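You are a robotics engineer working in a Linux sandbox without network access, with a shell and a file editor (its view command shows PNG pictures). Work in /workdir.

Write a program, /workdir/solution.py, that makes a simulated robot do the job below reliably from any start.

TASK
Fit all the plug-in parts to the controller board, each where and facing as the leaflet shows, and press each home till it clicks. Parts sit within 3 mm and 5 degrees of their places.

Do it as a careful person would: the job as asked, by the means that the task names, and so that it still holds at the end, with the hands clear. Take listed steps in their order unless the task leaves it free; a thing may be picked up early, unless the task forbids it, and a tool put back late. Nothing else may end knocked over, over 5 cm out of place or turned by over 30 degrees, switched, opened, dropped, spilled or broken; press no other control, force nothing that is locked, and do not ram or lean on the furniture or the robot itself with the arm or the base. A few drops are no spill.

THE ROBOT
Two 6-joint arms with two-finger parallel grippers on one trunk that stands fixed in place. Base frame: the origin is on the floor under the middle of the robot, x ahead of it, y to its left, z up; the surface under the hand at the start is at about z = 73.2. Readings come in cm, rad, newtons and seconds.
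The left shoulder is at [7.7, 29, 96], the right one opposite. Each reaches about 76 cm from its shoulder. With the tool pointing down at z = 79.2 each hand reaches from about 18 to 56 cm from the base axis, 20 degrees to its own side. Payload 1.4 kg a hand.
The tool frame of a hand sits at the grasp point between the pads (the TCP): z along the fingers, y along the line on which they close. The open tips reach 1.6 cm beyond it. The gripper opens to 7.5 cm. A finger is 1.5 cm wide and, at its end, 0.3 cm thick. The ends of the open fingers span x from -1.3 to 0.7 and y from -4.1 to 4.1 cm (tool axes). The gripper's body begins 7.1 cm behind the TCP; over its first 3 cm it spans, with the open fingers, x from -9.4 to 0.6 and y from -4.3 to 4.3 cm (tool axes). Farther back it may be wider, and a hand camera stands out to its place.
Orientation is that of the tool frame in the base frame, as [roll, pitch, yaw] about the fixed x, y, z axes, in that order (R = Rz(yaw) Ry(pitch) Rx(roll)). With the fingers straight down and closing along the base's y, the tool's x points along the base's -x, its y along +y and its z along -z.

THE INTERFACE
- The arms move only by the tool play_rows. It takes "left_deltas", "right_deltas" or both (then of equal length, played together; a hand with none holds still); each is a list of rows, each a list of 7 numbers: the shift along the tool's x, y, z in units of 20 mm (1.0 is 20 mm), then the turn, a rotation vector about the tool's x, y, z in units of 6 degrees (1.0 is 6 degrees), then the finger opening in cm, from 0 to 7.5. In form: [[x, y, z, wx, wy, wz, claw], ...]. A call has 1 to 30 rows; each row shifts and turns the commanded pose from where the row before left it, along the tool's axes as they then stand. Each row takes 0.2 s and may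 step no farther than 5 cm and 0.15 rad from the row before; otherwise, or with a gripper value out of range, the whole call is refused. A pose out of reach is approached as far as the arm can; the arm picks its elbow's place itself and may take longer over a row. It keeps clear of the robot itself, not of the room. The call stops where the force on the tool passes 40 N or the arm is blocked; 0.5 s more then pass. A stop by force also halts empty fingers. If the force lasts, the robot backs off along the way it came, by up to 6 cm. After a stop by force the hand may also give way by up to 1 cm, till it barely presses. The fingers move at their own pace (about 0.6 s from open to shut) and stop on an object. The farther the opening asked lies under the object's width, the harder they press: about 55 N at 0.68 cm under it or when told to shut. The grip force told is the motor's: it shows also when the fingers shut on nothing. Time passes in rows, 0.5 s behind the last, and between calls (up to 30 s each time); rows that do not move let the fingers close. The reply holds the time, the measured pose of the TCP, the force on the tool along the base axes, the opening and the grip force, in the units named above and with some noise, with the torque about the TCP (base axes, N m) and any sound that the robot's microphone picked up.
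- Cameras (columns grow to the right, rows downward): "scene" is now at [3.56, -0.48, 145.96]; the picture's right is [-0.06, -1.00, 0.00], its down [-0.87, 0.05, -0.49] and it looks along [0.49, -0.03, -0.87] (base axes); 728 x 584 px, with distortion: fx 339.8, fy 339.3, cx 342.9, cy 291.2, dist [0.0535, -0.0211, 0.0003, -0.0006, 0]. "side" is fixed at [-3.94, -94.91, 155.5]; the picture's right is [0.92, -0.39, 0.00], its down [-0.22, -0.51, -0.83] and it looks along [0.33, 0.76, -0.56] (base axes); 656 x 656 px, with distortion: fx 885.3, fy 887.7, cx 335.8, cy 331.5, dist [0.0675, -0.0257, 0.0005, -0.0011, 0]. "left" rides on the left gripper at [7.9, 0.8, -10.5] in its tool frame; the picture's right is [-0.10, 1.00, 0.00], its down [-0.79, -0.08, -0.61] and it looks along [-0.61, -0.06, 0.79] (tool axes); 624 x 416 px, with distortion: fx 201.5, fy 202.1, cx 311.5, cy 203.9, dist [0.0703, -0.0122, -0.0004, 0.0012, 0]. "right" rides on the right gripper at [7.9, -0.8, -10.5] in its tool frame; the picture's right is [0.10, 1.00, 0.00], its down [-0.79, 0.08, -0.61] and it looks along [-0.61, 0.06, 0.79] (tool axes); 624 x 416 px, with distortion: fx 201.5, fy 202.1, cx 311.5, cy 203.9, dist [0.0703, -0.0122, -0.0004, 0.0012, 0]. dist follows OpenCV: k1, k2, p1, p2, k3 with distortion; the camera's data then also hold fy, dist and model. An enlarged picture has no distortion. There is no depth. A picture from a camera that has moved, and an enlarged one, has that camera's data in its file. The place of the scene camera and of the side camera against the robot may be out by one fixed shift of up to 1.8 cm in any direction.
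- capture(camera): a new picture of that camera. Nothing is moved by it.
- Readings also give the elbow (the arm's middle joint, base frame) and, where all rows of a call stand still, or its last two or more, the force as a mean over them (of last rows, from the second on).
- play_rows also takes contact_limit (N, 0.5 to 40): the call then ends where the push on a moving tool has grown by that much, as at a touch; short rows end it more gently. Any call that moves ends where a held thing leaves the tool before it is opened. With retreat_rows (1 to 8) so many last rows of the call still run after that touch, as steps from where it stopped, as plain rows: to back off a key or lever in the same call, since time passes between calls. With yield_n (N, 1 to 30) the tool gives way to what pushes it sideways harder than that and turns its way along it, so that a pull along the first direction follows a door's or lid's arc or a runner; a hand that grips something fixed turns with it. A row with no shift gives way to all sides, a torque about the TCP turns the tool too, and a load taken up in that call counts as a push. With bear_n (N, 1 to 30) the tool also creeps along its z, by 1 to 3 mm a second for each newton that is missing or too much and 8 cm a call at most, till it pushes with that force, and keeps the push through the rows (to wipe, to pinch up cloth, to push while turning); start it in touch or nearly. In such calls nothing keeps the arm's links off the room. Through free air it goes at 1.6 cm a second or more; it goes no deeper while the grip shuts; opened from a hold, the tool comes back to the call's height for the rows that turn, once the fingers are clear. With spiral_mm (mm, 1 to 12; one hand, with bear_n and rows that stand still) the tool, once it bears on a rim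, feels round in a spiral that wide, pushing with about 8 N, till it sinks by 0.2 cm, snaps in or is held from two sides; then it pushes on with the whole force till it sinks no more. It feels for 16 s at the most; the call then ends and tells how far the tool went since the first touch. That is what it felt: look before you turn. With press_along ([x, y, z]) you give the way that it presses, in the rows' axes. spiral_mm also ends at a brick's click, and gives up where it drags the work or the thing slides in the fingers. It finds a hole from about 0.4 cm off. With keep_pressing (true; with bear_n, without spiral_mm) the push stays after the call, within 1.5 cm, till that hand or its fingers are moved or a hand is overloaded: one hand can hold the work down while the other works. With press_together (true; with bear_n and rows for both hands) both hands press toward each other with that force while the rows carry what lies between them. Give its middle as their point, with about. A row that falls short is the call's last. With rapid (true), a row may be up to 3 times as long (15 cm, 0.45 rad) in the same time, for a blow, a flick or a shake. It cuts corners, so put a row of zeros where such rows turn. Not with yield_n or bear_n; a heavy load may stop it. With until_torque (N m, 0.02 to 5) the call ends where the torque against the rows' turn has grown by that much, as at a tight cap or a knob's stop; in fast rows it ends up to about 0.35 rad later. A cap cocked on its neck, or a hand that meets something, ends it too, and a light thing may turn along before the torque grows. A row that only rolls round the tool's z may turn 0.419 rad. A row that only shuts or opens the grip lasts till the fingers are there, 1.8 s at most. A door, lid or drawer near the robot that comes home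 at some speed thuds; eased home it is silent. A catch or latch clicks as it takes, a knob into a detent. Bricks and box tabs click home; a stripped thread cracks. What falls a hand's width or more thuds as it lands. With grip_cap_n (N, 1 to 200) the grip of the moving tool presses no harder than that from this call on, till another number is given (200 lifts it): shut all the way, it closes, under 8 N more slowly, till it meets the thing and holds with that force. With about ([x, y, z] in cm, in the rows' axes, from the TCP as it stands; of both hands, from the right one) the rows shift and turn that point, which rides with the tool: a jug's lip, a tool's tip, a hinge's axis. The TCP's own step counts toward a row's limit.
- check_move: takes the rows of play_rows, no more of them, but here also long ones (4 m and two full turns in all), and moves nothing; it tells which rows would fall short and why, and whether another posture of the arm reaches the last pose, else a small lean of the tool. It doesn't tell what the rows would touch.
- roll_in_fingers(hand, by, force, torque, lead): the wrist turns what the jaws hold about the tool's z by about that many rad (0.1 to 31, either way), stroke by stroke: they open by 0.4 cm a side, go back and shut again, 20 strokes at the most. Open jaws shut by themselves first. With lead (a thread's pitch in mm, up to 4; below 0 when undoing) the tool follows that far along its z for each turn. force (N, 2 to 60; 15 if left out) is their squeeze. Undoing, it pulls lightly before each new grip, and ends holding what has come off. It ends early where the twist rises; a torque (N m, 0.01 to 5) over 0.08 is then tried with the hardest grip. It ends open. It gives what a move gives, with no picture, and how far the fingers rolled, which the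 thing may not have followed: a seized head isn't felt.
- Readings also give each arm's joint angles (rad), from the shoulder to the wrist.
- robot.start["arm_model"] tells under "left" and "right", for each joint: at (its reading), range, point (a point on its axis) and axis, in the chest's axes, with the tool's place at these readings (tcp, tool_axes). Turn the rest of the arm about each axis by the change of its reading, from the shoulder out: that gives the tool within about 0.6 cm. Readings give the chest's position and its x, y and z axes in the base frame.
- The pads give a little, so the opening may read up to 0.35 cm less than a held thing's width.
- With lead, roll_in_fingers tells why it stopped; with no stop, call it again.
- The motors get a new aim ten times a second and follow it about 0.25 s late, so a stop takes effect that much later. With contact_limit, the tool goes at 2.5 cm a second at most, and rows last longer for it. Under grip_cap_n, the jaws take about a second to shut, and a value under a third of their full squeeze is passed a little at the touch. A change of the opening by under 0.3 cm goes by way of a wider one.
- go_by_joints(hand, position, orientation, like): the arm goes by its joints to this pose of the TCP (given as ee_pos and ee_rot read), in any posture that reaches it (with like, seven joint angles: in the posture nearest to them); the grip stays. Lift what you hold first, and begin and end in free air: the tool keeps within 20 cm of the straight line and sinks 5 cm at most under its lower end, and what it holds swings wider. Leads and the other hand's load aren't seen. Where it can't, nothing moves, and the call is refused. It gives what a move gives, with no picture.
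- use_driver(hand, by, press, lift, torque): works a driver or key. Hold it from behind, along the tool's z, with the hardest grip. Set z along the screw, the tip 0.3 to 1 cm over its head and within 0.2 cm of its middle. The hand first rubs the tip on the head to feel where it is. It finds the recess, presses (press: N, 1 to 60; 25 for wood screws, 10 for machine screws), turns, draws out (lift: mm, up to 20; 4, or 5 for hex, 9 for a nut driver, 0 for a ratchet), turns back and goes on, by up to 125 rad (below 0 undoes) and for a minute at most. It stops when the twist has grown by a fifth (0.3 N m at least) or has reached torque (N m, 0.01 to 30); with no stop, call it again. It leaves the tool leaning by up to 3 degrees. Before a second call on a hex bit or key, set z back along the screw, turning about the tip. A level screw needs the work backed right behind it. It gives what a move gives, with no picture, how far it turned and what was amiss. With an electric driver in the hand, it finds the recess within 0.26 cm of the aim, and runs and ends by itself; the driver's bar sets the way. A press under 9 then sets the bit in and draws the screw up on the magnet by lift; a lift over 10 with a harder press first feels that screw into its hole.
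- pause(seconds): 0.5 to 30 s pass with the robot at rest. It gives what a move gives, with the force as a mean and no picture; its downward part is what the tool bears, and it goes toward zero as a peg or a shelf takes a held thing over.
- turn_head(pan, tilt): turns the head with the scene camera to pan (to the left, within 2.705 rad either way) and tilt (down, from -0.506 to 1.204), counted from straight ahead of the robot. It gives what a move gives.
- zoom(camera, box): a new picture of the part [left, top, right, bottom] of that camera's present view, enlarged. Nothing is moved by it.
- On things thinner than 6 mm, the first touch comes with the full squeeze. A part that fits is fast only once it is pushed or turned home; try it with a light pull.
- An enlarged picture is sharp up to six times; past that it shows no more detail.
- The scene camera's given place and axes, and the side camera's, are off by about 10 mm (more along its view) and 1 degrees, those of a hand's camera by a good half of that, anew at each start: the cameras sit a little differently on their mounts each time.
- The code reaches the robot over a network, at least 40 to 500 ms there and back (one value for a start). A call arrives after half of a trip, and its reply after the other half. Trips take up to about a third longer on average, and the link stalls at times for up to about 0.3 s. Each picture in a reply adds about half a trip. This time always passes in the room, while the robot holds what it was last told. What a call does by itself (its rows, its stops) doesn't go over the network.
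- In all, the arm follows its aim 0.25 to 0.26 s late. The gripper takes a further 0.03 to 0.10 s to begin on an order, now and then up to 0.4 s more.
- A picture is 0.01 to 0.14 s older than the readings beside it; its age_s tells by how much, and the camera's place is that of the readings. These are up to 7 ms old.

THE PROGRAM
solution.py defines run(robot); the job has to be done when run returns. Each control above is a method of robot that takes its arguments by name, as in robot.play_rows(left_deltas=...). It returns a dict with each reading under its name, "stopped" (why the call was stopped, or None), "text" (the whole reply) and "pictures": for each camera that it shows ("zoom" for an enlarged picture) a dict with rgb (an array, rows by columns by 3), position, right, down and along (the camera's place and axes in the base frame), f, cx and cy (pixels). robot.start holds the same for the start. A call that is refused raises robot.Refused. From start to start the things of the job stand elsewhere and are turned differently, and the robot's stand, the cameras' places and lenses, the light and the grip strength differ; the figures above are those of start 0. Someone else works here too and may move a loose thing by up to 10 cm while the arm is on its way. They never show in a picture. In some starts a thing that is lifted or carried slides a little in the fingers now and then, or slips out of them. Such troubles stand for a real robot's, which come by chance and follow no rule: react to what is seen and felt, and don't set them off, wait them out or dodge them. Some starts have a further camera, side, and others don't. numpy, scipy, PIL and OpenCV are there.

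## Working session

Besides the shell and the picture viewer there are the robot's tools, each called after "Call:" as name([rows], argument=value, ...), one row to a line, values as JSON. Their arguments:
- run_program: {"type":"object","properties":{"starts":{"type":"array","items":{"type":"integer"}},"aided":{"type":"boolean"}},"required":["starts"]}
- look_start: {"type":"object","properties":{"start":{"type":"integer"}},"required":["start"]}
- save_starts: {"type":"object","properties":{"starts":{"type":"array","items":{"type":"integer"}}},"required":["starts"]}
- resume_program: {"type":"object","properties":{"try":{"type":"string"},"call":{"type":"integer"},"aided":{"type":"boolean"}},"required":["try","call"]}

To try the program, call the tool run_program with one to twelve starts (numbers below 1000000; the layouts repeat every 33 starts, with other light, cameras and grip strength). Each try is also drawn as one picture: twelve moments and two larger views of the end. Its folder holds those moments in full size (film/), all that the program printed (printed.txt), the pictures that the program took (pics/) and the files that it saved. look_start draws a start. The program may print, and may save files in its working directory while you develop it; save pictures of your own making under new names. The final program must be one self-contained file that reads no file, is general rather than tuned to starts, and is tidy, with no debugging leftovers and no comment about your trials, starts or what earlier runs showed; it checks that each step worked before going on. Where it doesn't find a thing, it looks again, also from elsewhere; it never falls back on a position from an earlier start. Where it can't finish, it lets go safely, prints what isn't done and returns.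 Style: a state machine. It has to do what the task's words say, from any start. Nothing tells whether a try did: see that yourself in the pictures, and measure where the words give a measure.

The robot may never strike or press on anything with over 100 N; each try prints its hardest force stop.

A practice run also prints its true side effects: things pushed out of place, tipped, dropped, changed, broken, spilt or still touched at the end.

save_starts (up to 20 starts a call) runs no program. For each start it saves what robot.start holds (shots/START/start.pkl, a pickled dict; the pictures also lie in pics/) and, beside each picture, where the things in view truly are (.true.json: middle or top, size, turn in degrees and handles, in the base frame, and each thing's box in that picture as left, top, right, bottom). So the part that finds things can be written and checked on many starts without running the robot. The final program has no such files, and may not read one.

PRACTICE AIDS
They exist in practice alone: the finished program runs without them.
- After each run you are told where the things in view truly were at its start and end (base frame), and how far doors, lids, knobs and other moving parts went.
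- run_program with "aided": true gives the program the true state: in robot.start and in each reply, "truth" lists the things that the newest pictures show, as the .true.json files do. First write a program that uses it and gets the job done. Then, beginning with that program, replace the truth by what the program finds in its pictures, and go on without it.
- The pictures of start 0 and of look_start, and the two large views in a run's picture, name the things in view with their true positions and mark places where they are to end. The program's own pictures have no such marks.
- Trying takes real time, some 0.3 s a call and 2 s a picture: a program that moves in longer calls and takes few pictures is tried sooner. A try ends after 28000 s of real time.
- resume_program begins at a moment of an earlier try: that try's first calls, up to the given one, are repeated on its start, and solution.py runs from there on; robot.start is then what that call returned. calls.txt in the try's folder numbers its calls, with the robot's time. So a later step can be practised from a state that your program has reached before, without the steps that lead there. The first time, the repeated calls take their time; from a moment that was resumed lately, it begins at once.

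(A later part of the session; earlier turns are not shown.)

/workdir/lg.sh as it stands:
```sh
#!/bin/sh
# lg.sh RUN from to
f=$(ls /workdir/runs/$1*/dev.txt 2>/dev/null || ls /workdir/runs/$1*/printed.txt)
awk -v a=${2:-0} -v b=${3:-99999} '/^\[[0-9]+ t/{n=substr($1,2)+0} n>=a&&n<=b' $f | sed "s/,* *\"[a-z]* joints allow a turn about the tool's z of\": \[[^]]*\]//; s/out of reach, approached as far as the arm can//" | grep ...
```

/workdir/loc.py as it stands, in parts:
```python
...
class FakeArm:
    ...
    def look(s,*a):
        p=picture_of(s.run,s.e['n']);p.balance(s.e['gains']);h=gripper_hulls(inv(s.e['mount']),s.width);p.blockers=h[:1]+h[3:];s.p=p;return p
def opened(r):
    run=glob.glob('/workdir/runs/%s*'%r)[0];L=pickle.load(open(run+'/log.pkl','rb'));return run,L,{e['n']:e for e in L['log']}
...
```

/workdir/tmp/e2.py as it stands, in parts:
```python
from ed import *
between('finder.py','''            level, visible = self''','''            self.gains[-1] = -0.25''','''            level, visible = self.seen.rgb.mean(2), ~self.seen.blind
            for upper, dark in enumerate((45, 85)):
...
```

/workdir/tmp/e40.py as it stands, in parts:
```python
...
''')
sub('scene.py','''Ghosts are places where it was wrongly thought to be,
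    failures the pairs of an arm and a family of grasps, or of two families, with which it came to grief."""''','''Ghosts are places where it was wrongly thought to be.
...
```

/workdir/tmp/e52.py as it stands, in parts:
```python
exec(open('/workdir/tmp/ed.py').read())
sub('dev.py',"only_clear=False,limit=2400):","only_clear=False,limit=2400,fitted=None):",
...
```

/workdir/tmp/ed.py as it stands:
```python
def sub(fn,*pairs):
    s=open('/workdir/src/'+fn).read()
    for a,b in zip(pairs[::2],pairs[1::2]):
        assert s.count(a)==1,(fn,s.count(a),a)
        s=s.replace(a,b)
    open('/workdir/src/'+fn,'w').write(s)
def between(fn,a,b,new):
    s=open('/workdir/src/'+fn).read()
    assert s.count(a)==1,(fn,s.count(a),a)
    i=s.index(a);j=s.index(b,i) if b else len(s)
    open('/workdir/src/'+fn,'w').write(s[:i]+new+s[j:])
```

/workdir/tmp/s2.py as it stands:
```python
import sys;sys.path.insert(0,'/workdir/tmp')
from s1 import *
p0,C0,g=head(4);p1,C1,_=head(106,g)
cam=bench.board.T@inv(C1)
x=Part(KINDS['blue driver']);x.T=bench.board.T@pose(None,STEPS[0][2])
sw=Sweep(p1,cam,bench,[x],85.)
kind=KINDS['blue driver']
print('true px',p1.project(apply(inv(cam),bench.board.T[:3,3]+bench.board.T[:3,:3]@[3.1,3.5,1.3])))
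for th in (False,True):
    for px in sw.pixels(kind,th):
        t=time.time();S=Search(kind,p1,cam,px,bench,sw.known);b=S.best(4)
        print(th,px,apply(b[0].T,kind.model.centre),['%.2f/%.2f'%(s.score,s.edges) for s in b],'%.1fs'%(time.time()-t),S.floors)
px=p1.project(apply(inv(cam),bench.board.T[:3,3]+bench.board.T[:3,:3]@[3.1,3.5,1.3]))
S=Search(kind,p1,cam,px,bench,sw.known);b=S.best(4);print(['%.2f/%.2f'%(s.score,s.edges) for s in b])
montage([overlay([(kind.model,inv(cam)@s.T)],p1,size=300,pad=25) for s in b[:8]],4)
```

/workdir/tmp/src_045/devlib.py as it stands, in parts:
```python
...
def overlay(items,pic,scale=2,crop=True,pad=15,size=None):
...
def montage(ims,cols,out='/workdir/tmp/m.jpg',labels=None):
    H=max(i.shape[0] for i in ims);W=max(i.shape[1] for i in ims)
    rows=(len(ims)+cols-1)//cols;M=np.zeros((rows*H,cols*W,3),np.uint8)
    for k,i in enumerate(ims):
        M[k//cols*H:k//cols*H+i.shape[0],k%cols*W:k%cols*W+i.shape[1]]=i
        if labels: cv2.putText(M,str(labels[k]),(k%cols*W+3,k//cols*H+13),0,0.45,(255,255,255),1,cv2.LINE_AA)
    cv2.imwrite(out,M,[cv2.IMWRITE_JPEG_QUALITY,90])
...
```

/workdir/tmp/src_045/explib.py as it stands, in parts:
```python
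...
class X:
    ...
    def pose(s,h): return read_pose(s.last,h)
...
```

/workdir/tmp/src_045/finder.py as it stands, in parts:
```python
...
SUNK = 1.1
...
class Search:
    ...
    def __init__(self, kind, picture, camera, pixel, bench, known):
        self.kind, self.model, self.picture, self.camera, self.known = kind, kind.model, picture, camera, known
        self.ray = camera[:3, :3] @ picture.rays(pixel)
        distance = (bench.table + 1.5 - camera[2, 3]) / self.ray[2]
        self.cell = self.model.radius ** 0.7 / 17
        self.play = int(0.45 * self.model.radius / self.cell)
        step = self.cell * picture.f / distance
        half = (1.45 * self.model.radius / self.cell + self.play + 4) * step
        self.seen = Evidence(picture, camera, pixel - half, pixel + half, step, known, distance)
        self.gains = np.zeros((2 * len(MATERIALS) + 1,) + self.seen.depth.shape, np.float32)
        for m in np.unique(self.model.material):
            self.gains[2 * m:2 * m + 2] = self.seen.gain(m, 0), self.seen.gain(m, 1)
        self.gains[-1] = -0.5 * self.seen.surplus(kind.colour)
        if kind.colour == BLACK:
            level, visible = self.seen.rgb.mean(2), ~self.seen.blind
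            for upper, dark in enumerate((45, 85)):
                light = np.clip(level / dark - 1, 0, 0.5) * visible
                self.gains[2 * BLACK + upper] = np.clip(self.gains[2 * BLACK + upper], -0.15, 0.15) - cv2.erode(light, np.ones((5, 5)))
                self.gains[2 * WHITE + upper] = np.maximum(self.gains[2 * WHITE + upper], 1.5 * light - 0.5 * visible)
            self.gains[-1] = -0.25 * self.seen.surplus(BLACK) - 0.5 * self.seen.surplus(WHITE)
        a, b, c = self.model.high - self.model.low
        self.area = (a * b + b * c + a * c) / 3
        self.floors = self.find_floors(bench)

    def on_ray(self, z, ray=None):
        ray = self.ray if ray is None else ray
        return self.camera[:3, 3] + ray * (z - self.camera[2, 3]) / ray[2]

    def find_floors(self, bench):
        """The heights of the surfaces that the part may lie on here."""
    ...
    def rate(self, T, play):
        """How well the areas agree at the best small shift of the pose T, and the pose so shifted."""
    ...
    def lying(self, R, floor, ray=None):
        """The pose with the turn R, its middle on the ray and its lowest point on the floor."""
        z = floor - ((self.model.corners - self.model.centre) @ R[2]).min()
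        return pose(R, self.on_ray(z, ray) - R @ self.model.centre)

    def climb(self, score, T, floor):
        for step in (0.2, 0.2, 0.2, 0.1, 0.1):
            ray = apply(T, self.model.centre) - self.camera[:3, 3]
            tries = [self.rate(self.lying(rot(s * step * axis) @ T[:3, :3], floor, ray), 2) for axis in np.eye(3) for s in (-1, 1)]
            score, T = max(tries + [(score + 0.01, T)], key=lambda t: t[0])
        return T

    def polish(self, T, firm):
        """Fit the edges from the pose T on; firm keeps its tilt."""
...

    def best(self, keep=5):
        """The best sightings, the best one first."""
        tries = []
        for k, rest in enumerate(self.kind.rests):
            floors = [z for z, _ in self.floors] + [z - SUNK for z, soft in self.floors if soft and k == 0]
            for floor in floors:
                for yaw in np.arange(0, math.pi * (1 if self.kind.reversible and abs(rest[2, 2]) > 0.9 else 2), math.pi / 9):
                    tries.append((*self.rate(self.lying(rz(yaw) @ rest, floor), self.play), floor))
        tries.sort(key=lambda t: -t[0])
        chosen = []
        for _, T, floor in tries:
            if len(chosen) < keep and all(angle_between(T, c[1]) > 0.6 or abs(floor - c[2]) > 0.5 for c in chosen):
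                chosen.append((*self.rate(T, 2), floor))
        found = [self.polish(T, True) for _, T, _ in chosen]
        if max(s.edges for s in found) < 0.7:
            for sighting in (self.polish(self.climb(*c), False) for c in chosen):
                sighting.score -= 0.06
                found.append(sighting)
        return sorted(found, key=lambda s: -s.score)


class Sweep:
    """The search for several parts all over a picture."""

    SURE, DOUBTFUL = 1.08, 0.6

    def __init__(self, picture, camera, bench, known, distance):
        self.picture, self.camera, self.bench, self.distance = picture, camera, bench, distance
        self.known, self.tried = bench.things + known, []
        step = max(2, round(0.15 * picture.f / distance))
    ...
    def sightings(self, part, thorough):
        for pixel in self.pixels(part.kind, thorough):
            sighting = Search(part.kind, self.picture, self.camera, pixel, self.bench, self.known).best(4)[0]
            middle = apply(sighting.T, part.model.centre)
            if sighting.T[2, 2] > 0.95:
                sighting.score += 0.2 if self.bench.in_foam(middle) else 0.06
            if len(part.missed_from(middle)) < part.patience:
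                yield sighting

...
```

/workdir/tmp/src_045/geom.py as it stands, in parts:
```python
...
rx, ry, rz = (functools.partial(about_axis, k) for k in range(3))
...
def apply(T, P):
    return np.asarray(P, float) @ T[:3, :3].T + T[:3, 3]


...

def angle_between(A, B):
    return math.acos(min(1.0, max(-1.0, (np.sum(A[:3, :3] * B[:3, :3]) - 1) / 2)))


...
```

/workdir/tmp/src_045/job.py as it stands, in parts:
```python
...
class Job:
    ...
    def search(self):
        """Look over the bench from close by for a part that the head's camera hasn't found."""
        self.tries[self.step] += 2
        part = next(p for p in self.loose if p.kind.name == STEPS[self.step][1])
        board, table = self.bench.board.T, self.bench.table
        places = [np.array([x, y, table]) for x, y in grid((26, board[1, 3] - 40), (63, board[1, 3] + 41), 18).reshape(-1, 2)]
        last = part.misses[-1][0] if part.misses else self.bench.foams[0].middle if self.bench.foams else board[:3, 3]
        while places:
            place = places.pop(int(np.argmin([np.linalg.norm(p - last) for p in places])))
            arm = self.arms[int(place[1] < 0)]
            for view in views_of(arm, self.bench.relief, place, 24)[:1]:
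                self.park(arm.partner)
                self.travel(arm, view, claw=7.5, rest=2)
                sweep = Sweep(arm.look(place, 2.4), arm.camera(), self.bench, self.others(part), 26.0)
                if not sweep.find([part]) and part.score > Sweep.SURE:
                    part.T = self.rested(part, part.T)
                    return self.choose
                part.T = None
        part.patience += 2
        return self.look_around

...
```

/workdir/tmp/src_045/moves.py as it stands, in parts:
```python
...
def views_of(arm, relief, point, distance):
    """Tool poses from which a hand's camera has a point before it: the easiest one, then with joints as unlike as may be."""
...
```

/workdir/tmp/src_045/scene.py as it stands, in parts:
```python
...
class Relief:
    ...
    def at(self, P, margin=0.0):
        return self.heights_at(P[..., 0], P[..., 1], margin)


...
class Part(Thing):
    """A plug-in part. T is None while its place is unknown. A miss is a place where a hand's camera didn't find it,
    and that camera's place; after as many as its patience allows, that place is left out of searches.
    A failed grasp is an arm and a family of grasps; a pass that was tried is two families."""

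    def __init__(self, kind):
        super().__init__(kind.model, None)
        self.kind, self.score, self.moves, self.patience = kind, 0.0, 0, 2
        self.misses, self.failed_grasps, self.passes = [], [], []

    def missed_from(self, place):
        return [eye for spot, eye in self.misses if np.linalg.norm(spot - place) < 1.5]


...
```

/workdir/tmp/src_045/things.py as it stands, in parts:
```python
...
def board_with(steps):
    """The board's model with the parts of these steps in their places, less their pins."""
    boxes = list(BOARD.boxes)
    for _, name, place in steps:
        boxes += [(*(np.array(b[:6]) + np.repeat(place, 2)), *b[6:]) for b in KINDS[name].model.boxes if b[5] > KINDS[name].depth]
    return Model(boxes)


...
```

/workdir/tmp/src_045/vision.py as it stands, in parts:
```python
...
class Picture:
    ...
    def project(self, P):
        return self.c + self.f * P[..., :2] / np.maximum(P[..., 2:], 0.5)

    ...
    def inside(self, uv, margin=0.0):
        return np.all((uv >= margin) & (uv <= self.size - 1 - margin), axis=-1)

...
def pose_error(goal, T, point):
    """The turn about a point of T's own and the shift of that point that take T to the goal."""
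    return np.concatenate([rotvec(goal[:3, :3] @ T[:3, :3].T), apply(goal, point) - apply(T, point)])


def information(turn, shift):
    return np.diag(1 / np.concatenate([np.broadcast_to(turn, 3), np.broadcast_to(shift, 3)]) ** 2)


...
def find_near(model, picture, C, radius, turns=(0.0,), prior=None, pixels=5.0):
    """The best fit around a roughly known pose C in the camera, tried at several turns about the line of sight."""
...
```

```bash
cd /workdir && cat tmp/ed.py; python - <<'E'
exec(open('/workdir/tmp/ed.py').read())
sub('geom.py','''def angle_between(A, B):''','''def spread_turns(count):
    """Turns spread evenly over all that there are."""
    k = np.arange(count) + 0.5
    a, b, r, s = 2 * math.pi * k / 2 ** 0.5, 2 * math.pi * k / 1.53375117, np.sqrt(k / count), np.sqrt(1 - k / count)
    return Rotation.from_quat(np.column_stack([r * np.sin(a), r * np.cos(a), s * np.sin(b), s * np.cos(b)])).as_matrix()


def angle_between(A, B):''')
between('finder.py','''    def best(self, keep=5):''','''class Sweep:''','''    def likeliest(self, poses, keep):
        """Of some poses, each with its floor, the unlike ones whose areas agree best: score, pose and floor."""
        chosen = []
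        for _, T, floor in sorted(((*self.rate(T, self.play), floor) for T, floor in poses), key=lambda t: -t[0]):
            if len(chosen) < keep and all(angle_between(T, c[1]) > 0.6 or abs(floor - c[2]) > 0.5 for c in chosen):
                chosen.append((*self.rate(T, 2), floor))
        return chosen

    def resting(self):
        for k, rest in enumerate(self.kind.rests):
            for floor in [z for z, _ in self.floors] + [z - SUNK for z, soft in self.floors if soft and k == 0]:
                for yaw in np.arange(0, math.pi * (1 if self.kind.reversible and abs(rest[2, 2]) > 0.9 else 2), math.pi / 9):
                    yield self.lying(rz(yaw) @ rest, floor), floor

    def tumbled(self):
        """Poses turned any way, each set down on what lies under it."""
        floor = self.floors[-1][0]
        for R in spread_turns(900):
            corners = apply(self.lying(R, floor), self.model.corners)
            lowest = floor - np.clip((corners[:, 2] - self.relief.at(corners)).min() + 0.15, -0.5, 1.5)
            yield self.lying(R, lowest), lowest

    def best(self, keep=5):
        """The best sightings, the best one first. Among other things, a part may lie any way."""
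        def tilted(chosen):
            for sighting in (self.polish(self.climb(*c), False) for c in chosen):
                sighting.score -= 0.06
                yield sighting

        chosen = self.likeliest(self.resting(), keep)
        found = [self.polish(T, True) for _, T, _ in chosen]
        if max(s.edges for s in found) < 0.7:
            found += tilted(chosen)
        if self.crowded and max(s.edges for s in found) < 0.6 and max(s.score for s in found) > 0.25:
            found += tilted(self.likeliest(self.tumbled(), 8))
        return sorted(found, key=lambda s: -s.score)


''')
sub('finder.py','''        self.floors = self.find_floors(bench)
''','''        self.floors, self.relief = self.find_floors(bench), bench.relief
        self.crowded = bench.relief.at(self.on_ray(bench.table + 1.5), 2.0) > bench.table + 0.5
''')
sub('job.py','''        part = next(p for p in self.loose if p.kind.name == STEPS[self.step][1])
''','''        part = next(p for p in self.loose if p.kind.name == STEPS[self.step][1])
''','''            for view in views_of(arm, self.bench.relief, place, 24)[:1]:
''','''            for view in views_of(arm, self.bench.relief, place, 24)[:part.searches % 5 + 1][-1:]:
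''','''part.score > Sweep.SURE:''','''part.score > max(Sweep.SURE - 0.12 * part.searches, 0.8):''','''        part.patience += 2
''','''        part.searches += 1
''')
sub('scene.py','''self.kind, self.score, self.moves, self.patience = kind, 0.0, 0, 2''','''self.kind, self.score, self.moves, self.searches = kind, 0.0, 0, 0''','''after as many as its patience allows, that place is left out of searches.''','''after two, and two more for each search in vain, that place is left out.''')
sub('finder.py','''< part.patience:''','''< 2 + 2 * part.searches:''')
E
grep -n patience src/*.py; python tmp/s2.py
```

```text
def sub(fn,*pairs):
    s=open('/workdir/src/'+fn).read()
    for a,b in zip(pairs[::2],pairs[1::2]):
        assert s.count(a)==1,(fn,s.count(a),a)
        s=s.replace(a,b)
    open('/workdir/src/'+fn,'w').write(s)
def between(fn,a,b,new):
    s=open('/workdir/src/'+fn).read()
    assert s.count(a)==1,(fn,s.count(a),a)
    i=s.index(a);j=s.index(b,i) if b else len(s)
    open('/workdir/src/'+fn,'w').write(s[:i]+new+s[j:])
true px [1755.34  504.47]
False [1299.  240.] [58.89  1.69 74.28] ['1.11/0.71', '0.70/0.50', '0.67/0.41', '0.63/0.42'] 0.5s [(np.float64(73.12099289162427), np.False_)]
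False [1758.  510.] [ 40.82 -18.97  76.58] ['0.88/0.58', '0.58/0.42', '0.50/0.34', '0.46/0.29', '0.44/0.34', '0.41/0.32', '0.41/0.27', '0.40/0.30', '0.36/0.28', '0.35/0.33', '0.35/0.36', '0.35/0.29', '0.33/0.25', '0.33/0.28', '0.31/0.22', '0.29/0.23'] 3.9s [(np.float64(75.18099289162427), np.True_), (np.float64(76.08099289162426), np.True_)]
False [1200.  939.] [21.58  6.4  74.45] ['0.29/0.32', '0.28/0.30', '0.23/0.23', '0.07/0.13', '0.07/0.10', '0.06/0.11', '0.01/0.10', '-0.00/0.11'] 0.5s [(np.float64(73.12099289162427), np.False_)]
True [1599.  498.] [ 41.87 -12.27  75.24] ['0.08/0.11', '0.06/0.09', '0.00/0.10', '-0.00/0.00', '-0.02/0.08', '-0.02/0.00', '-0.06/0.00', '-0.08/0.00'] 0.9s [(np.float64(75.18099289162427), np.True_), (np.float64(76.08099289162426), np.True_)]
True [1707.  762.] [ 29.2  -15.94  74.09] ['0.04/0.19', '0.01/0.20', '-0.06/0.13', '-0.07/0.15', '-0.08/0.12', '-0.12/0.10', '-0.13/0.12', '-0.18/0.11'] 0.6s [(np.float64(73.12099289162427), np.False_)]
True [1722.  513.] [ 40.68 -18.9   76.84] ['0.88/0.59', '0.88/0.59', '0.44/0.35', '0.44/0.38', '0.43/0.32', '0.42/0.34', '0.41/0.36', '0.41/0.35', '0.38/0.35', '0.38/0.31', '0.38/0.37', '0.36/0.30', '0.35/0.31', '0.35/0.34', '0.29/0.25', '0.27/0.24'] 3.9s [(np.float64(75.18099289162427), np.True_), (np.float64(76.08099289162426), np.True_)]
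True [2499.  831.] [ 25.58 -51.35  74.09] ['-0.11/0.12', '-0.13/0.11', '-0.15/0.13', '-0.17/0.13', '-0.18/0.10', '-0.19/0.13', '-0.19/0.14', '-0.26/0.12'] 0.6s [(np.float64(73.12099289162427), np.False_)]
True [2076.  489.] [ 43.27 -35.98  74.68] ['-0.11/0.03', '-0.14/0.05', '-0.16/0.03', '-0.17/0.03', '-0.17/0.05', '-0.22/0.03', '-0.23/0.04', '-0.36/0.03'] 0.6s [(np.float64(74.62099289162427), np.True_)]
['0.87/0.59', '0.57/0.43', '0.51/0.34', '0.44/0.32', '0.43/0.33', '0.43/0.35', '0.42/0.28', '0.42/0.26', '0.39/0.28', '0.38/0.30', '0.38/0.28', '0.35/0.30', '0.34/0.27', '0.32/0.29', '0.30/0.22', '0.30/0.27']
```

```bash
cd /workdir && ./lg.sh 045_start149 570 640 | grep -v extra | cut -c1-170 | head -90; grep -n "Fitted\|TROUBLE" runs/045_start149/dev.txt; grep "verify\|sight" runs/045_start149/dev.txt
```

```text
[578 t833 r814] hand_over card
[582 t843 r820] inspect card
   #583 hold 0.92 w2.33 [-0.3 -1.7 -0.6] [ 0.    0.03 -0.45]
[583 t843 r822] decide card
   next 8.4 r x+0- tip[0.03, 0.01, 1.21] fit
[583 t843 r822] align card
   #587 hold 0.92 w2.30 [ 0.1 -0.2 -0.1] [ 0.03 -0.01 -0.04]
   #587 board 0.75 [-0.2 -0.1 -0.2] [-0.03 -0.05  0.  ]
      off [ 0.08 -0.26  1.57] [-0.1  0.4 -0.2] F [0. 1. 2.] e -0.06 
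[587 t852 r830] set_on card
   reach 1 calls [-0.17  0.2  -0.02]
   creep True 2
   #593 hold 0.92 w2.30 [-0.1  0.7  0. ] [-0.    0.    0.01]
   #593 board 0.75 [ 0.   0.1 -0.1] [ 0.12 -0.03  0.  ]
      TOUCH 0.82 [ 0.04  0.08 -0.25] [-0.6 -0.1  0. ] F [1. 1. 3.] e 0.00 
[593 t859 r836] press card
   push -14.0 [1. 0. 7.] z 78.73 
   #595 play_rows STOP None HEARD snap
   push -19.0 [ 1.  0. 13.] z 78.22 snap
   push -19.0 [-1. -0. 13.] z 78.21 snap
   push -1.0 [3. 2. 2.] z 78.16 snap
[600 t868 r841] verify card
   #601 board 0.72 [0.1 0.1 0.1] [-0.04 -0.09 -0.  ]
   #601 home 0.95 [ 0.3 -0.3 -0.1] [-0.03  0.    0.03]
Fitted the card (CARD).
[601 t868 r845] approach green plug
   plan 0.9 r x+15- tip[0.0, -0.03, 1.19] fit
   #603 locate 1.59 [ 2.2 -0.1  0.2] [-0.03  0.06 -0.13]
   plan 0.9 r x+15- tip[0.0, 0.23, 1.19] fit
[603 t873 r849] straddle green plug
   #604 check every row is in reach
   reach 4 calls [ 0.01 -0.1   0.18]
   reach 4 calls [-0.04  0.02  0.13]
[612 t883 r853] grasp green plug
[613 t884 r854] lift green plug
[614 t886 r855] inspect green plug
   #615 hold 0.81 w2.04 [-0.2 -0.8 -0.2] [-0.07 -0.01  0.02]
[615 t886 r857] decide green plug
   next 3.6 r x+15- tip[-0.01, 0.27, 1.03] put [30.  4. 73.]
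[615 t886 r860] put_down green plug
[620 t898 r867] approach green plug
   plan 0.8 r y+0- tip[0.11, 0.0, 1.05] fit
   #622 locate 1.69 [ 65.7 -64.2  -0.7] [-1.5  -1.52 -0.17]
   plan 6.9 l x-90- tip[0.0, -0.61, 0.6] pass > y+0- tip[0.11, 0.0, 1.33] gap 0.35 4.0 [31.  0. 85.]
   #625 locate 1.86 [-0.4 -0.3 -0.1] [-0.19 -0.24  0.05]
   plan 5.4 l x-90- tip[0.0, -0.61, 0.6] pass > y+0- tip[0.11, 0.0, 1.33] gap 0.35 4.0 [31.  0. 85.]
[625 t914 r895] straddle green plug
   #626 check every row is in reach
   reach 1 calls [-0.05  0.09  0.17]
   reach 4 calls [0.01 0.26 0.05]
[631 t924 r899] grasp green plug
[632 t925 r900] lift green plug
[633 t927 r901] inspect green plug
   #634 hold 0.78 w2.02 [-0.1  1.3  0.3] [ 0.21  0.   -0.02]
[634 t927 r905] decide green plug
   next 4.2 l x-90- tip[0.01, -0.74, 0.35] pass > y+15- tip[-0.31, 0.0, 1.69] gap 0.68 4.1 [31.  0. 85.]
[634 t927 r905] meet green plug
   #636 hold 0.78 w2.02 [-0.1 -0.3  0.3] [ 0.03  0.   -0.05]
   #637 check every row is in reach
[638 t936 r911] take green plug
   #639 passed 0.81 [ 0.5 -1.  -0.7] [-0.35 -0.3   0.02]
   reach 2 calls [-0.08  0.04 -0.06]
   #642 passed 0.78 [-0.3  0.   0. ] [ 0.03 -0.03 -0.  ]
   reach 1 calls [-0.07  0.06  0.01]
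   #644 check every row is in reach
92:Fitted the blue driver (X).
140:Fitted the blue driver (Y).
180:Fitted the blue driver (Z).
215:Fitted the purple driver (E).
267:Fitted the processor (CPU).
272:TROUBLE the relay isn't where it was
335:Fitted the relay (HEAT).
365:TROUBLE the card has slipped
478:TROUBLE the card doesn't find its socket
541:Fitted the card (CARD).
609:Fitted the green plug (POWER).
645:Fitted the orange plug (BED).
711:Fitted the grey plug (FAN).
726:TROUBLE the fingers missed the red fuse
802:Fitted the red fuse (10 A).
855:Fitted the green fuse (30 A).
924:Fitted the bridge (posts).
[86 t152 r216] verify blue driver
[127 t201 r257] verify blue driver
[164 t247 r291] verify blue driver
[189 t281 r317] verify purple driver
[233 t361 r377] verify processor
[313 t482 r493] verify relay
[600 t868 r841] verify card
[669 t976 r940] verify green plug
[698 t1014 r974] verify orange plug
[763 t1115 r1052] verify grey plug
[865 t1262 r1165] verify red fuse
[914 t1333 r1217] verify green fuse
[999 t1467 r1349] verify bridge
```

```bash
cd /workdir && cat > tmp/s4.py <<'E'
"""s4.py run step: offset of a fitted part in later hand pictures"""
import sys;sys.path.insert(0,'/workdir')
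from loc import *
run,L,log=opened(sys.argv[1]);k=int(sys.argv[2]);kind=KINDS[STEPS[k][1]];seat=pose(None,STEPS[k][2]);ims=[];lab=[]
for n,e in log.items():
    if 'board' in e and (k in e['fitted'] or e['kind']==kind.name and e['state']=='verify'):
        p=FakeArm(run,e).look();C=e['board']
        if 'C2' in e: p.blockers.append((KINDS[e['kind']].model,e['C2']))
        p.blockers.append((board_with([STEPS[j] for j in e['fitted'] if j!=k]),C))
        if not p.inside(p.project(apply(C@seat,kind.model.centre))): continue
        got=find_near(kind.model,p,C@seat,12,prior=information(.05,.2))
        o=pose_error(inv(C)@got.T,seat,kind.model.centre)
        print(n,e['state'],e['kind'],'%.2f %d'%(got.support,got.count),np.degrees(o[:3]).round(1),o[3:])
        if got.count>20: ims.append(overlay([(kind.model,C@seat)],p,size=260,pad=25));lab.append(n)
montage(ims[:18],6,labels=lab)
E
python tmp/s4.py 045_start149 6
```

```text
601 verify card 0.95 134 [-0.4 -0.4 -0.2] [ 0.02  0.04 -0.03]
749 align grey plug 0.84 47 [ 0.  -0.4  0. ] [ 0.01 -0.    0.02]
851 align red fuse 0.83 214 [-0.1 -0.7 -0.1] [ 0.01  0.   -0.03]
858 set_on red fuse 0.85 214 [-0.  -0.8 -0.1] [-0.01  0.01 -0.03]
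866 verify red fuse 0.84 217 [-0.2 -0.6 -0.2] [-0.    0.   -0.03]
901 align green fuse 0.80 215 [ 0.3 -1.3 -0.1] [0.05 0.01 0.01]
907 set_on green fuse 0.83 208 [-0.1 -0.8 -0.2] [ 0.07  0.01 -0.02]
915 verify green fuse 0.80 214 [ 0.  -1.2 -0.1] [ 0.02 -0.    0.01]
947 align bridge 0.00 2 [0. 0. 0.] [-0. -0.  0.]
957 set_on bridge 0.00 0 [0. 0. 0.] [ 0. -0.  0.]
967 set_on bridge 0.00 0 [0. 0. 0.] [-0. -0.  0.]
974 set_on bridge 0.00 0 [0. 0. 0.] [ 0. -0.  0.]
985 set_on bridge 0.00 0 [0. 0. 0.] [ 0. -0.  0.]
992 set_on bridge 0.00 0 [0. 0. 0.] [ 0. -0.  0.]
1000 verify bridge 0.75 15 [ 0.3  0.1 -0.1] [-0.02  0.02 -0.03]
```

View /workdir/tmp/m.jpg

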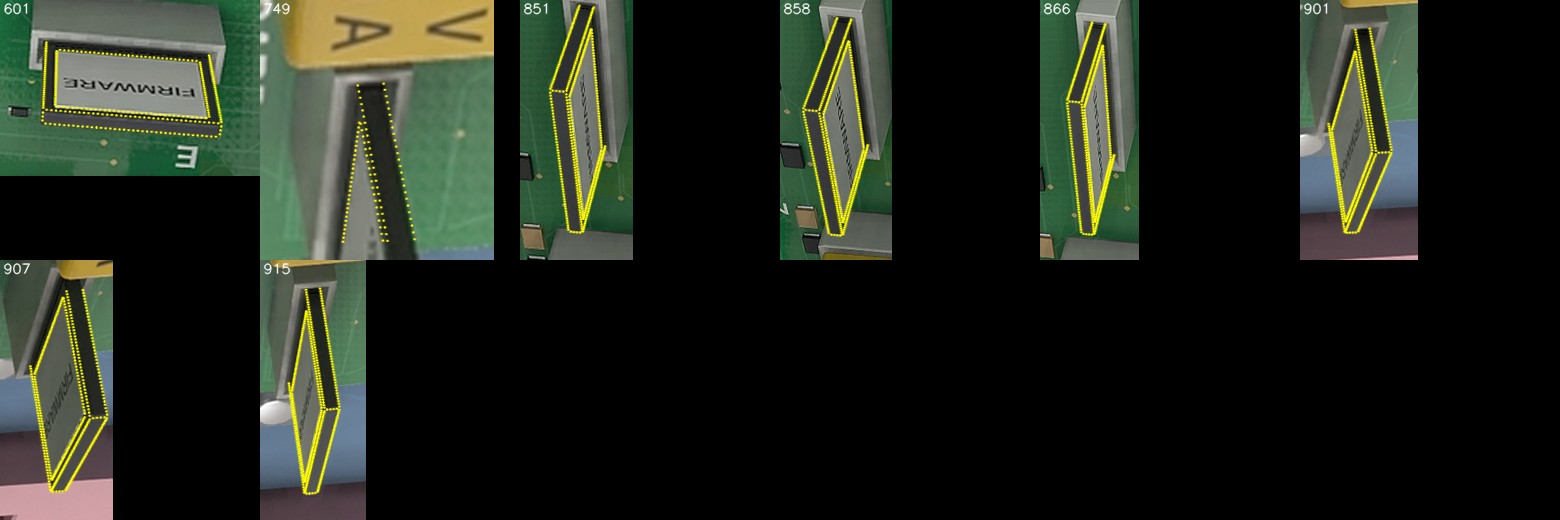

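```bash
cd /workdir && ls runs/045_start149 runs/045_start149/film | head -50; cat runs/045_start149/printed.txt | tail -5; ./lg.sh 045_start149 915 1010 | grep -v extra | cut -c1-170 | tail -60; python tmp/s4.py 045_start150 7
```

```text
runs/045_start149:
calls.txt
dev.txt
film
film.png
log.pkl
pics
printed.txt
solution.py

runs/045_start149/film:
00_0s.png
01_44s.png
02_111s.png
03_156s.png
04_243s.png
05_340s.png
06_521s.png
07_717s.png
08_892s.png
09_1042s.png
10_1287s.png
11_1473s.png
real 1353 cpu 158 sim 1473 calls 1001 mem 464 fitted 13 ["237:relay isn't where it was", '359:card has slipped', "517:card doesn't find its socket", '780:fingers missed red fuse']
[926 t1376 r1274] inspect bridge
   #927 hold 0.82 w1.21 [ 0.5  0.6 -0. ] [-0.12 -0.05  0.06]
[927 t1376 r1275] decide bridge
   next 8.4 r z-165+ tip[-1.88, 1.16, 3.48] pass > y+30- tip[-0.05, 0.0, 2.79] gap 0.70 2.2 [36. -1. 85.]
[927 t1376 r1275] meet bridge
   #929 hold 0.82 w1.21 [ 0.4 -0.2  0.3] [ 0.02 -0.01 -0.06]
   #930 check every row is in reach
[931 t1385 r1282] take bridge
   #932 passed 0.75 [-0.3  0.1  0.6] [0.19 0.07 0.01]
   reach 4 calls [ 0.04 -0.   -0.  ]
   #937 passed 0.68 [-0.  -0.3 -0.3] [-0.    0.14 -0.08]
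   reach 1 calls [ 0.04 -0.01 -0.02]
   #939 check every row is in reach
[940 t1394 r1290] hand_over bridge
[944 t1404 r1296] inspect bridge
   #945 hold 0.76 w4.28 [ 0.3 -0.3 -0.2] [ 0.03  0.01 -0.08]
[945 t1404 r1298] decide bridge
   next 5.6 l y+30- tip[-0.15, 0.01, 2.69] fit
[945 t1404 r1298] align bridge
   #947 hold 0.76 w4.28 [-0.5 -0.1  0.3] [ 0.01 -0.   -0.01]
   #947 board 0.60 [-0.   0.1  0. ] [0.1  0.08 0.17]
      off [0.63 0.25 1.31] [-0.1 -0.6 -0.1] F [-7.  6. -1.] e -0.06 
[947 t1409 r1303] set_on bridge
   reach 1 calls [ 0.25 -0.06  0.18]
   creep False 6
   #957 hold 0.76 w4.28 [-0.2 -0.1  0. ] [ 0.  0. -0.]
   #957 board 0.58 [-0.2  0.1  0.1] [ 0.07 -0.08  0.15]
      TOUCH 0.33 [ 0.07 -0.08 -0.16] [ 0.3 -0.2  0.3] F [ 3. -3.  5.] e -0.04 
   reach 1 calls [ 0.02  0.13 -0.06]
   creep True 5
   #967 hold 0.76 w4.28 [ 0.  -0.1 -0.1] [ 0. -0. -0.]
   #967 board 0.58 [-0.1 -0.   0.1] [-0.11  0.1   0.05]
      TOUCH 0.32 [ 0.03 -0.09 -0.1 ] [ 0.5 -0.3  0.2] F [ 1. -0.  5.] e -0.02 
   reach 2 calls [0.12 0.09 0.28]
   creep True 1
   #974 hold 0.76 w4.28 [ 0.1  0.  -0.2] [ 0.01  0.   -0.02]
   #974 board 0.60 [-0.1  0.   0. ] [-0.03 -0.02 -0.02]
      TOUCH 0.32 [ 0.11 -0.08 -0.28] [-0.  -0.1  0.2] F [-4.  1.  5.] e -0.04 
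   reach 1 calls [ 0.3  -0.01 -0.1 ]
   creep False 6
   #985 hold 0.76 w4.28 [ 0.3  0.5 -0.2] [ 0.03  0.   -0.02]
   #985 board 0.61 [0.  0.1 0. ] [ 0.11 -0.01 -0.03]
      TOUCH 0.02 [-0.21 -0.2   0.04] [0.4 0.  0.1] F [ 3. -2.  6.] e 0.00 
   reach 2 calls [0.15 0.1  0.28]
   creep True 1
   #992 hold 0.76 w4.28 [-0.4 -0.7  0.2] [-0.05 -0.01  0.04]
   #992 board 0.59 [-0.  0. -0.] [-0.07  0.01 -0.04]
      TOUCH 0.68 [ 0.04 -0.08 -0.15] [-0.4  0.3  0.2] F [-5.  3.  3.] e 0.00 
[992 t1457 r1344] press bridge
   push -14.0 [-1. -0. 10.] z 80.10 
   #994 play_rows STOP None HEARD snap
   push -19.0 [ 3. -4. 15.] z 79.61 snap
   push -19.0 [ 4. -4. 14.] z 79.60 snap
   push -1.0 [-2.  0.  0.] z 79.69 snap
[999 t1467 r1349] verify bridge
   #1000 board 0.56 [0.1 0.  0.1] [ 0.06  0.02 -0.03]
   #1000 home 0.85 [ 0.2 -0.3 -0.8] [ 0.06  0.01 -0.17]
Fitted the bridge (posts).
[1000 t1467 r1350] finish bridge
real 1353 cpu 158 sim 1473 calls 1001 mem 464 fitted 13 ["237:relay isn't where it was", '359:card has slipped', "517:card doesn't find its socket", '780:fingers missed r
964 verify green plug 0.88 259 [ 0.7  0.2 -0.9] [-0.   -0.05  0.16]
974 align orange plug 0.00 3 [0. 0. 0.] [-0. -0. -0.]
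981 set_on orange plug 0.84 98 [ 1.4  0.4 -1.2] [-0.02  0.02  0.01]
990 verify orange plug 0.88 123 [ 1.2  1.4 -1.2] [-0.06  0.01  0.01]
1363 align bridge 0.80 32 [-0.1  0.3 -0.4] [-0.12  0.14  0.03]
1371 set_on bridge 0.83 16 [-0.1  0.4 -0.5] [-0.15  0.14  0.07]
1381 verify bridge 0.83 12 [-0.2  0.5 -0.2] [-0.16  0.14  0.06]
```

View /workdir/runs/045_start149/film.png

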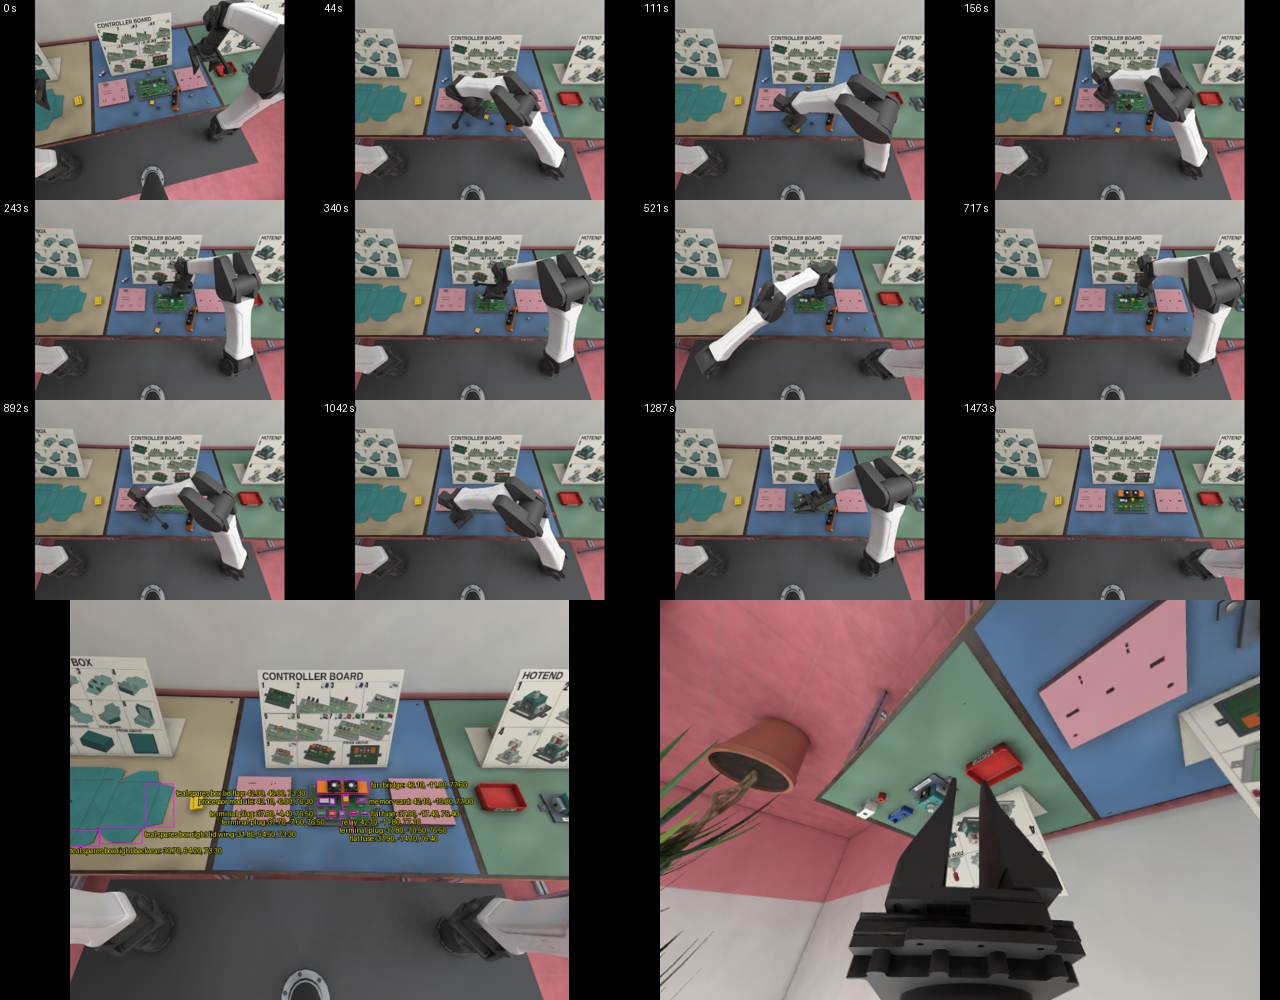

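```bash
cd /workdir && for r in 133 137 138 139 141 142 143 144 145 147 149 150; do echo == $r; python tmp/s4.py 045_start$r 6 | awk '$0~/(verify card|fuse)/' | head -3; grep -A14 "press card" runs/045_start$r/dev.txt | grep "push\|home"| tr '\n' ';' | cut -c1-420; echo; done
```

```text
== 133
336 verify card 0.91 81 [-0.2  0.3 -0.1] [-0.13  0.01 -0.2 ]
617 verify card 0.94 132 [ 1.3 -0.  -0.2] [ 0.03  0.01 -0.17]
827 align red fuse 0.85 130 [ 0.2 -0.2 -0. ] [-0.06  0.01 -0.15]
   push -14.0 [0. 0. 6.] z 78.70 snap;   push -19.0 [ 0. -1. 13.] z 78.67 snap;   push -1.0 [ 3. -2.  3.] z 78.66 snap;   #336 home 0.90 [ 0.5 -0.2 -0.2] [-0.02 -0.23 -0.05];TROUBLE the card isn't home;   push -14.0 [-1. -2.  7.] z 79.15 ;   push -19.0 [ 3.  1. 11.] z 78.49 snap;   push -19.0 [ 3.  1. 12.] z 78.49 snap;   push -1.0 [0. 0. 2.] z 78.42 snap;   #617 home 0.94 [-1.1 -0.3  0. ] [-0.03 -0.11  0.12];

== 137
384 verify card 0.96 132 [ 1.  -0.4  0.1] [-0.03  0.   -0.16]
526 align red fuse 0.76 149 [-0.1 -0.3  0.5] [-0.08  0.03 -0.13]
531 set_on red fuse 0.80 178 [ 0.3 -1.2  0.2] [-0.05  0.03 -0.14]
   push -14.0 [ 1. -0.  8.] z 79.56 ;   push -19.0 [ 2. -2. 13.] z 78.84 snap;   push -19.0 [-0. -0. 12.] z 78.86 snap;   push -1.0 [0. 0. 2.] z 78.85 snap;   #384 home 0.97 [-0.9  0.  -0.3] [ 0.02 -0.1   0.1 ];

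== 138
322 verify card 0.93 130 [ 2.8 -0.5  0.4] [-0.02  0.05 -0.22]
556 align red fuse 0.79 118 [-0.1  0.2  1.2] [-0.13  0.02 -0.14]
564 set_on red fuse 0.79 140 [ 0.4 -0.2  1.4] [-0.12  0.03 -0.12]
   push -14.0 [ 0. -1.  7.] z 79.56 ;   push -19.0 [ 1. -2. 12.] z 78.86 snap;   push -19.0 [ 1. -1. 13.] z 78.86 snap;   push -1.0 [-3.  4.  2.] z 78.86 snap;   #322 home 0.92 [-2.   0.5 -0.4] [ 0.01 -0.18  0.15];

== 139
459 verify card 0.94 132 [1.3 0.2 0.2] [-0.03 -0.   -0.15]
634 align red fuse 0.72 146 [0.3 0.8 0.7] [-0.09  0.01 -0.12]
640 set_on red fuse 0.66 142 [0.5 0.3 0.6] [-0.08  0.04 -0.14]
   push -14.0 [-1.  0.  6.] z 78.82 snap;   push -19.0 [ 2. -2. 13.] z 78.71 snap;   push -1.0 [ 0. -1.  1.] z 78.63 snap;   #459 home 0.94 [-1.1  0.3  0.1] [ 0.03 -0.1   0.1 ];

== 141
377 verify card 0.93 132 [ 1.5 -0.3 -0. ] [ 0.02  0.01 -0.18]
525 align red fuse 0.82 206 [ 0.5  0.5 -0.1] [ 0.03 -0.02 -0.19]
529 set_on red fuse 0.79 187 [ 0.6  0.1 -0.1] [ 0.02 -0.   -0.23]
   push -14.0 [3. 1. 8.] z 79.06 ;   push -19.0 [ 3. -0. 12.] z 78.41 snap;   push -19.0 [ 3.  2. 12.] z 78.41 snap;   push -1.0 [-1. -1.  2.] z 78.31 snap;   #377 home 0.93 [-1.3 -0.2 -0.3] [-0.02 -0.12  0.13];

== 142
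318 verify card 0.96 130 [ 1.4  0.1 -0. ] [-0.01 -0.   -0.18]
546 align red fuse 0.81 148 [0.3 0.1 0.3] [-0.08  0.02 -0.12]
551 set_on red fuse 0.76 189 [ 0.5 -0.7  0.3] [-0.06  0.02 -0.13]
   push -14.0 [ 1. -2.  8.] z 79.43 ;   push -19.0 [ 2. -3. 13.] z 78.76 snap;   push -19.0 [ 2. -3. 13.] z 78.76 snap;   push -1.0 [ 2. -2.  3.] z 78.71 snap;   #318 home 0.95 [-1.3  0.2  0.1] [ 0.01 -0.13  0.12];

== 143
506 verify card 0.90 130 [ 2.9 -0.3  0.5] [-0.03  0.01 -0.15]
1088 align red fuse 0.79 136 [-0.8 -0.8  0.1] [-0.03  0.01 -0.07]
1093 set_on red fuse 0.77 120 [-0.7 -0.9  0. ] [-0.04  0.02 -0.08]
   push -14.0 [ 2. -1.  7.] z 79.26 snap;   push -19.0 [ 1.  1. 13.] z 79.00 snap;   push -1.0 [-4.  5. -0.] z 79.01 snap;   #506 home 0.90 [-2.2  0.4 -0.2] [ 0.02 -0.12  0.11];

== 144
325 verify card 0.93 130 [ 3.  -0.6 -0.1] [-0.02  0.04 -0.19]
481 align red fuse 0.83 149 [0.1 0.  0.5] [-0.09  0.05 -0.15]
489 set_on red fuse 0.81 195 [ 0.4 -0.7  0.1] [-0.06  0.04 -0.15]
   push -14.0 [ 2. -2.  6.] z 78.92 snap;   push -19.0 [ 2. -2. 11.] z 78.54 snap;   push -1.0 [ 0. -3.  3.] z 78.58 snap;   #325 home 0.80 [ 0.3  0.4 -0.4] [ 0.01 -0.21  0.04];

== 145
431 verify card 0.97 132 [ 1.6 -0.4 -0.2] [-0.02  0.   -0.15]
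688 align red fuse 0.77 145 [0.2 0.2 0.2] [-0.1   0.   -0.17]
698 set_on red fuse 0.74 199 [ 0.5 -0.3 -0.2] [-0.06  0.02 -0.14]
   push -14.0 [ 2. -2.  6.] z 79.28 ;   push -19.0 [-3.  3. 12.] z 78.77 snap;   push -19.0 [-1. -0. 13.] z 78.80 snap;   push -1.0 [ 2. -2.  2.] z 78.87 snap;   #431 home 0.96 [-1.4 -0.1 -0.1] [ 0.02 -0.1   0.11];

== 147
378 verify card 0.85 68 [-0.4  0.1 -0.1] [-0.12 -0.   -0.17]
527 verify card 0.94 132 [ 1.2 -0.3  0.1] [ 0.03  0.01 -0.18]
678 align red fuse 0.80 149 [ 0.3 -0.7  0.5] [-0.02  0.01 -0.08]
   push -14.0 [-1. -0.  8.] z 79.49 ;   push -19.0 [-1.  1.  2.] z 78.86 snap;   push -1.0 [ 1. -0.  1.] z 78.91 snap;   #378 home 0.85 [ 0.3 -0.1 -0.2] [-0.02 -0.21 -0.04];TROUBLE the card isn't home;   push -14.0 [2. 1. 6.] z 79.33 ;   push -19.0 [2. 1. 8.] z 78.62 snap;   push -19.0 [3. 1. 8.] z 78.60 snap;   push -1.0 [-0.  1.  0.] z 78.59 snap;   #527 home 0.93 [-1.1 -0.2 -0.3] [-0.04 -0.12  0.12];

== 149
601 verify card 0.95 134 [-0.4 -0.4 -0.2] [ 0.02  0.04 -0.03]
851 align red fuse 0.83 214 [-0.1 -0.7 -0.1] [ 0.01  0.   -0.03]
858 set_on red fuse 0.85 214 [-0.  -0.8 -0.1] [-0.01  0.01 -0.03]
   push -14.0 [1. 0. 7.] z 78.73 ;   push -19.0 [ 1.  0. 13.] z 78.22 snap;   push -19.0 [-1. -0. 13.] z 78.21 snap;   push -1.0 [3. 2. 2.] z 78.16 snap;   #601 home 0.95 [ 0.3 -0.3 -0.1] [-0.03  0.    0.03];

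== 150
933 verify card 0.84 132 [ 0.9  0.5 -0.1] [ 0.01  0.02 -0.18]
1191 align red fuse 0.69 132 [ 0.8  0.  -0.3] [-0.05  0.03 -0.12]
1198 set_on red fuse 0.70 157 [-0.2  0.2 -0.1] [-0.07 -0.   -0.16]
   push -14.0 [4. 2. 4.] z 79.60 ;   push -19.0 [5. 2. 6.] z 79.40 ;   push -24.0 [ 0. -1. -1.] z 79.32 ;   push -29.0 [ 1. -1. -2.] z 79.22 ;   push -34.0 [ 0. -1. -1.] z 79.17 ;   push -38.0 [0. 0. 0.] z 79.10 ;   push -14.0 [4. 2. 4.] z 79.52 ;   push -19.0 [6. 1. 7.] z 79.27 ;   push -24.0 [ 0.  0. -2.] z 79.27 ;   push -29.0 [ 1. -1. -1.] z 79.22 ;   push -34.0 [ 1. -1. -2.] z 79.20 ;   push -38.0 [ 0. -0. -1.] 
```

```bash
cd /workdir && ./lg.sh 045_start133 318 350 | grep -v extra | cut -c1-150 | head -50; ./lg.sh 045_start147 372 392 | grep -v extra | cut -c1-150 | head -30; python view.py 045_start133 m1.jpg 330 4 w336 336 r336; python view.py 045_start147 m2.jpg 330 4 w378 378 r378; python -c "
import cv2,numpy as np
a,b=cv2.imread('tmp/m1.jpg'),cv2.imread('tmp/m2.jpg');w=min(a.shape[1],b.shape[1]);cv2.imwrite('tmp/m.jpg',np.vstack([a[:,:w],b[:,:w]]))"
```

```text
[329 t505 r513] press card
   #330 play_rows STOP None HEARD snap
   push -14.0 [0. 0. 6.] z 78.70 snap
   push -19.0 [ 0. -1. 13.] z 78.67 snap
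   push -1.0 [ 3. -2.  3.] z 78.66 snap
[335 t513 r518] verify card
   #336 board 0.61 [-0.1 -0.1 -0.2] [ 0.02 -0.08 -0.04]
   #336 home 0.90 [ 0.5 -0.2 -0.2] [-0.02 -0.23 -0.05]
   #336 TURNED ROUND 0.82
TROUBLE the card isn't home
[336 t513 r520] recover card
[339 t522 r524] look_around card
[348 t524 r537] find_parts card
[348 t524 r543] approach card
   plan 18.5 r y+0- tip[0.11, 0.0, 2.48] pass > x-90- tip[0.0, -0.11, 0.76] gap 1.10 3.3 [37.  1. 85.]
   #350 locate 0.56 None
TROUBLE the card isn't where it was
[350 t536 r556] recover card
[377 t599 r606] verify card
   #378 board 0.59 [ 0.1  0.1 -0. ] [ 0.05 -0.03 -0.12]
   #378 home 0.85 [ 0.3 -0.1 -0.2] [-0.02 -0.21 -0.04]
   #378 TURNED ROUND 0.81
TROUBLE the card isn't home
[378 t599 r608] recover card
[382 t609 r612] look_around card
[392 t611 r626] find_parts card
[392 t611 r638] approach card
   plan 14.8 r x+90- tip[0.0, 0.11, 1.49] put [29.  5. 73.]
   #394 locate 0.46 None
TROUBLE the card isn't where it was
```

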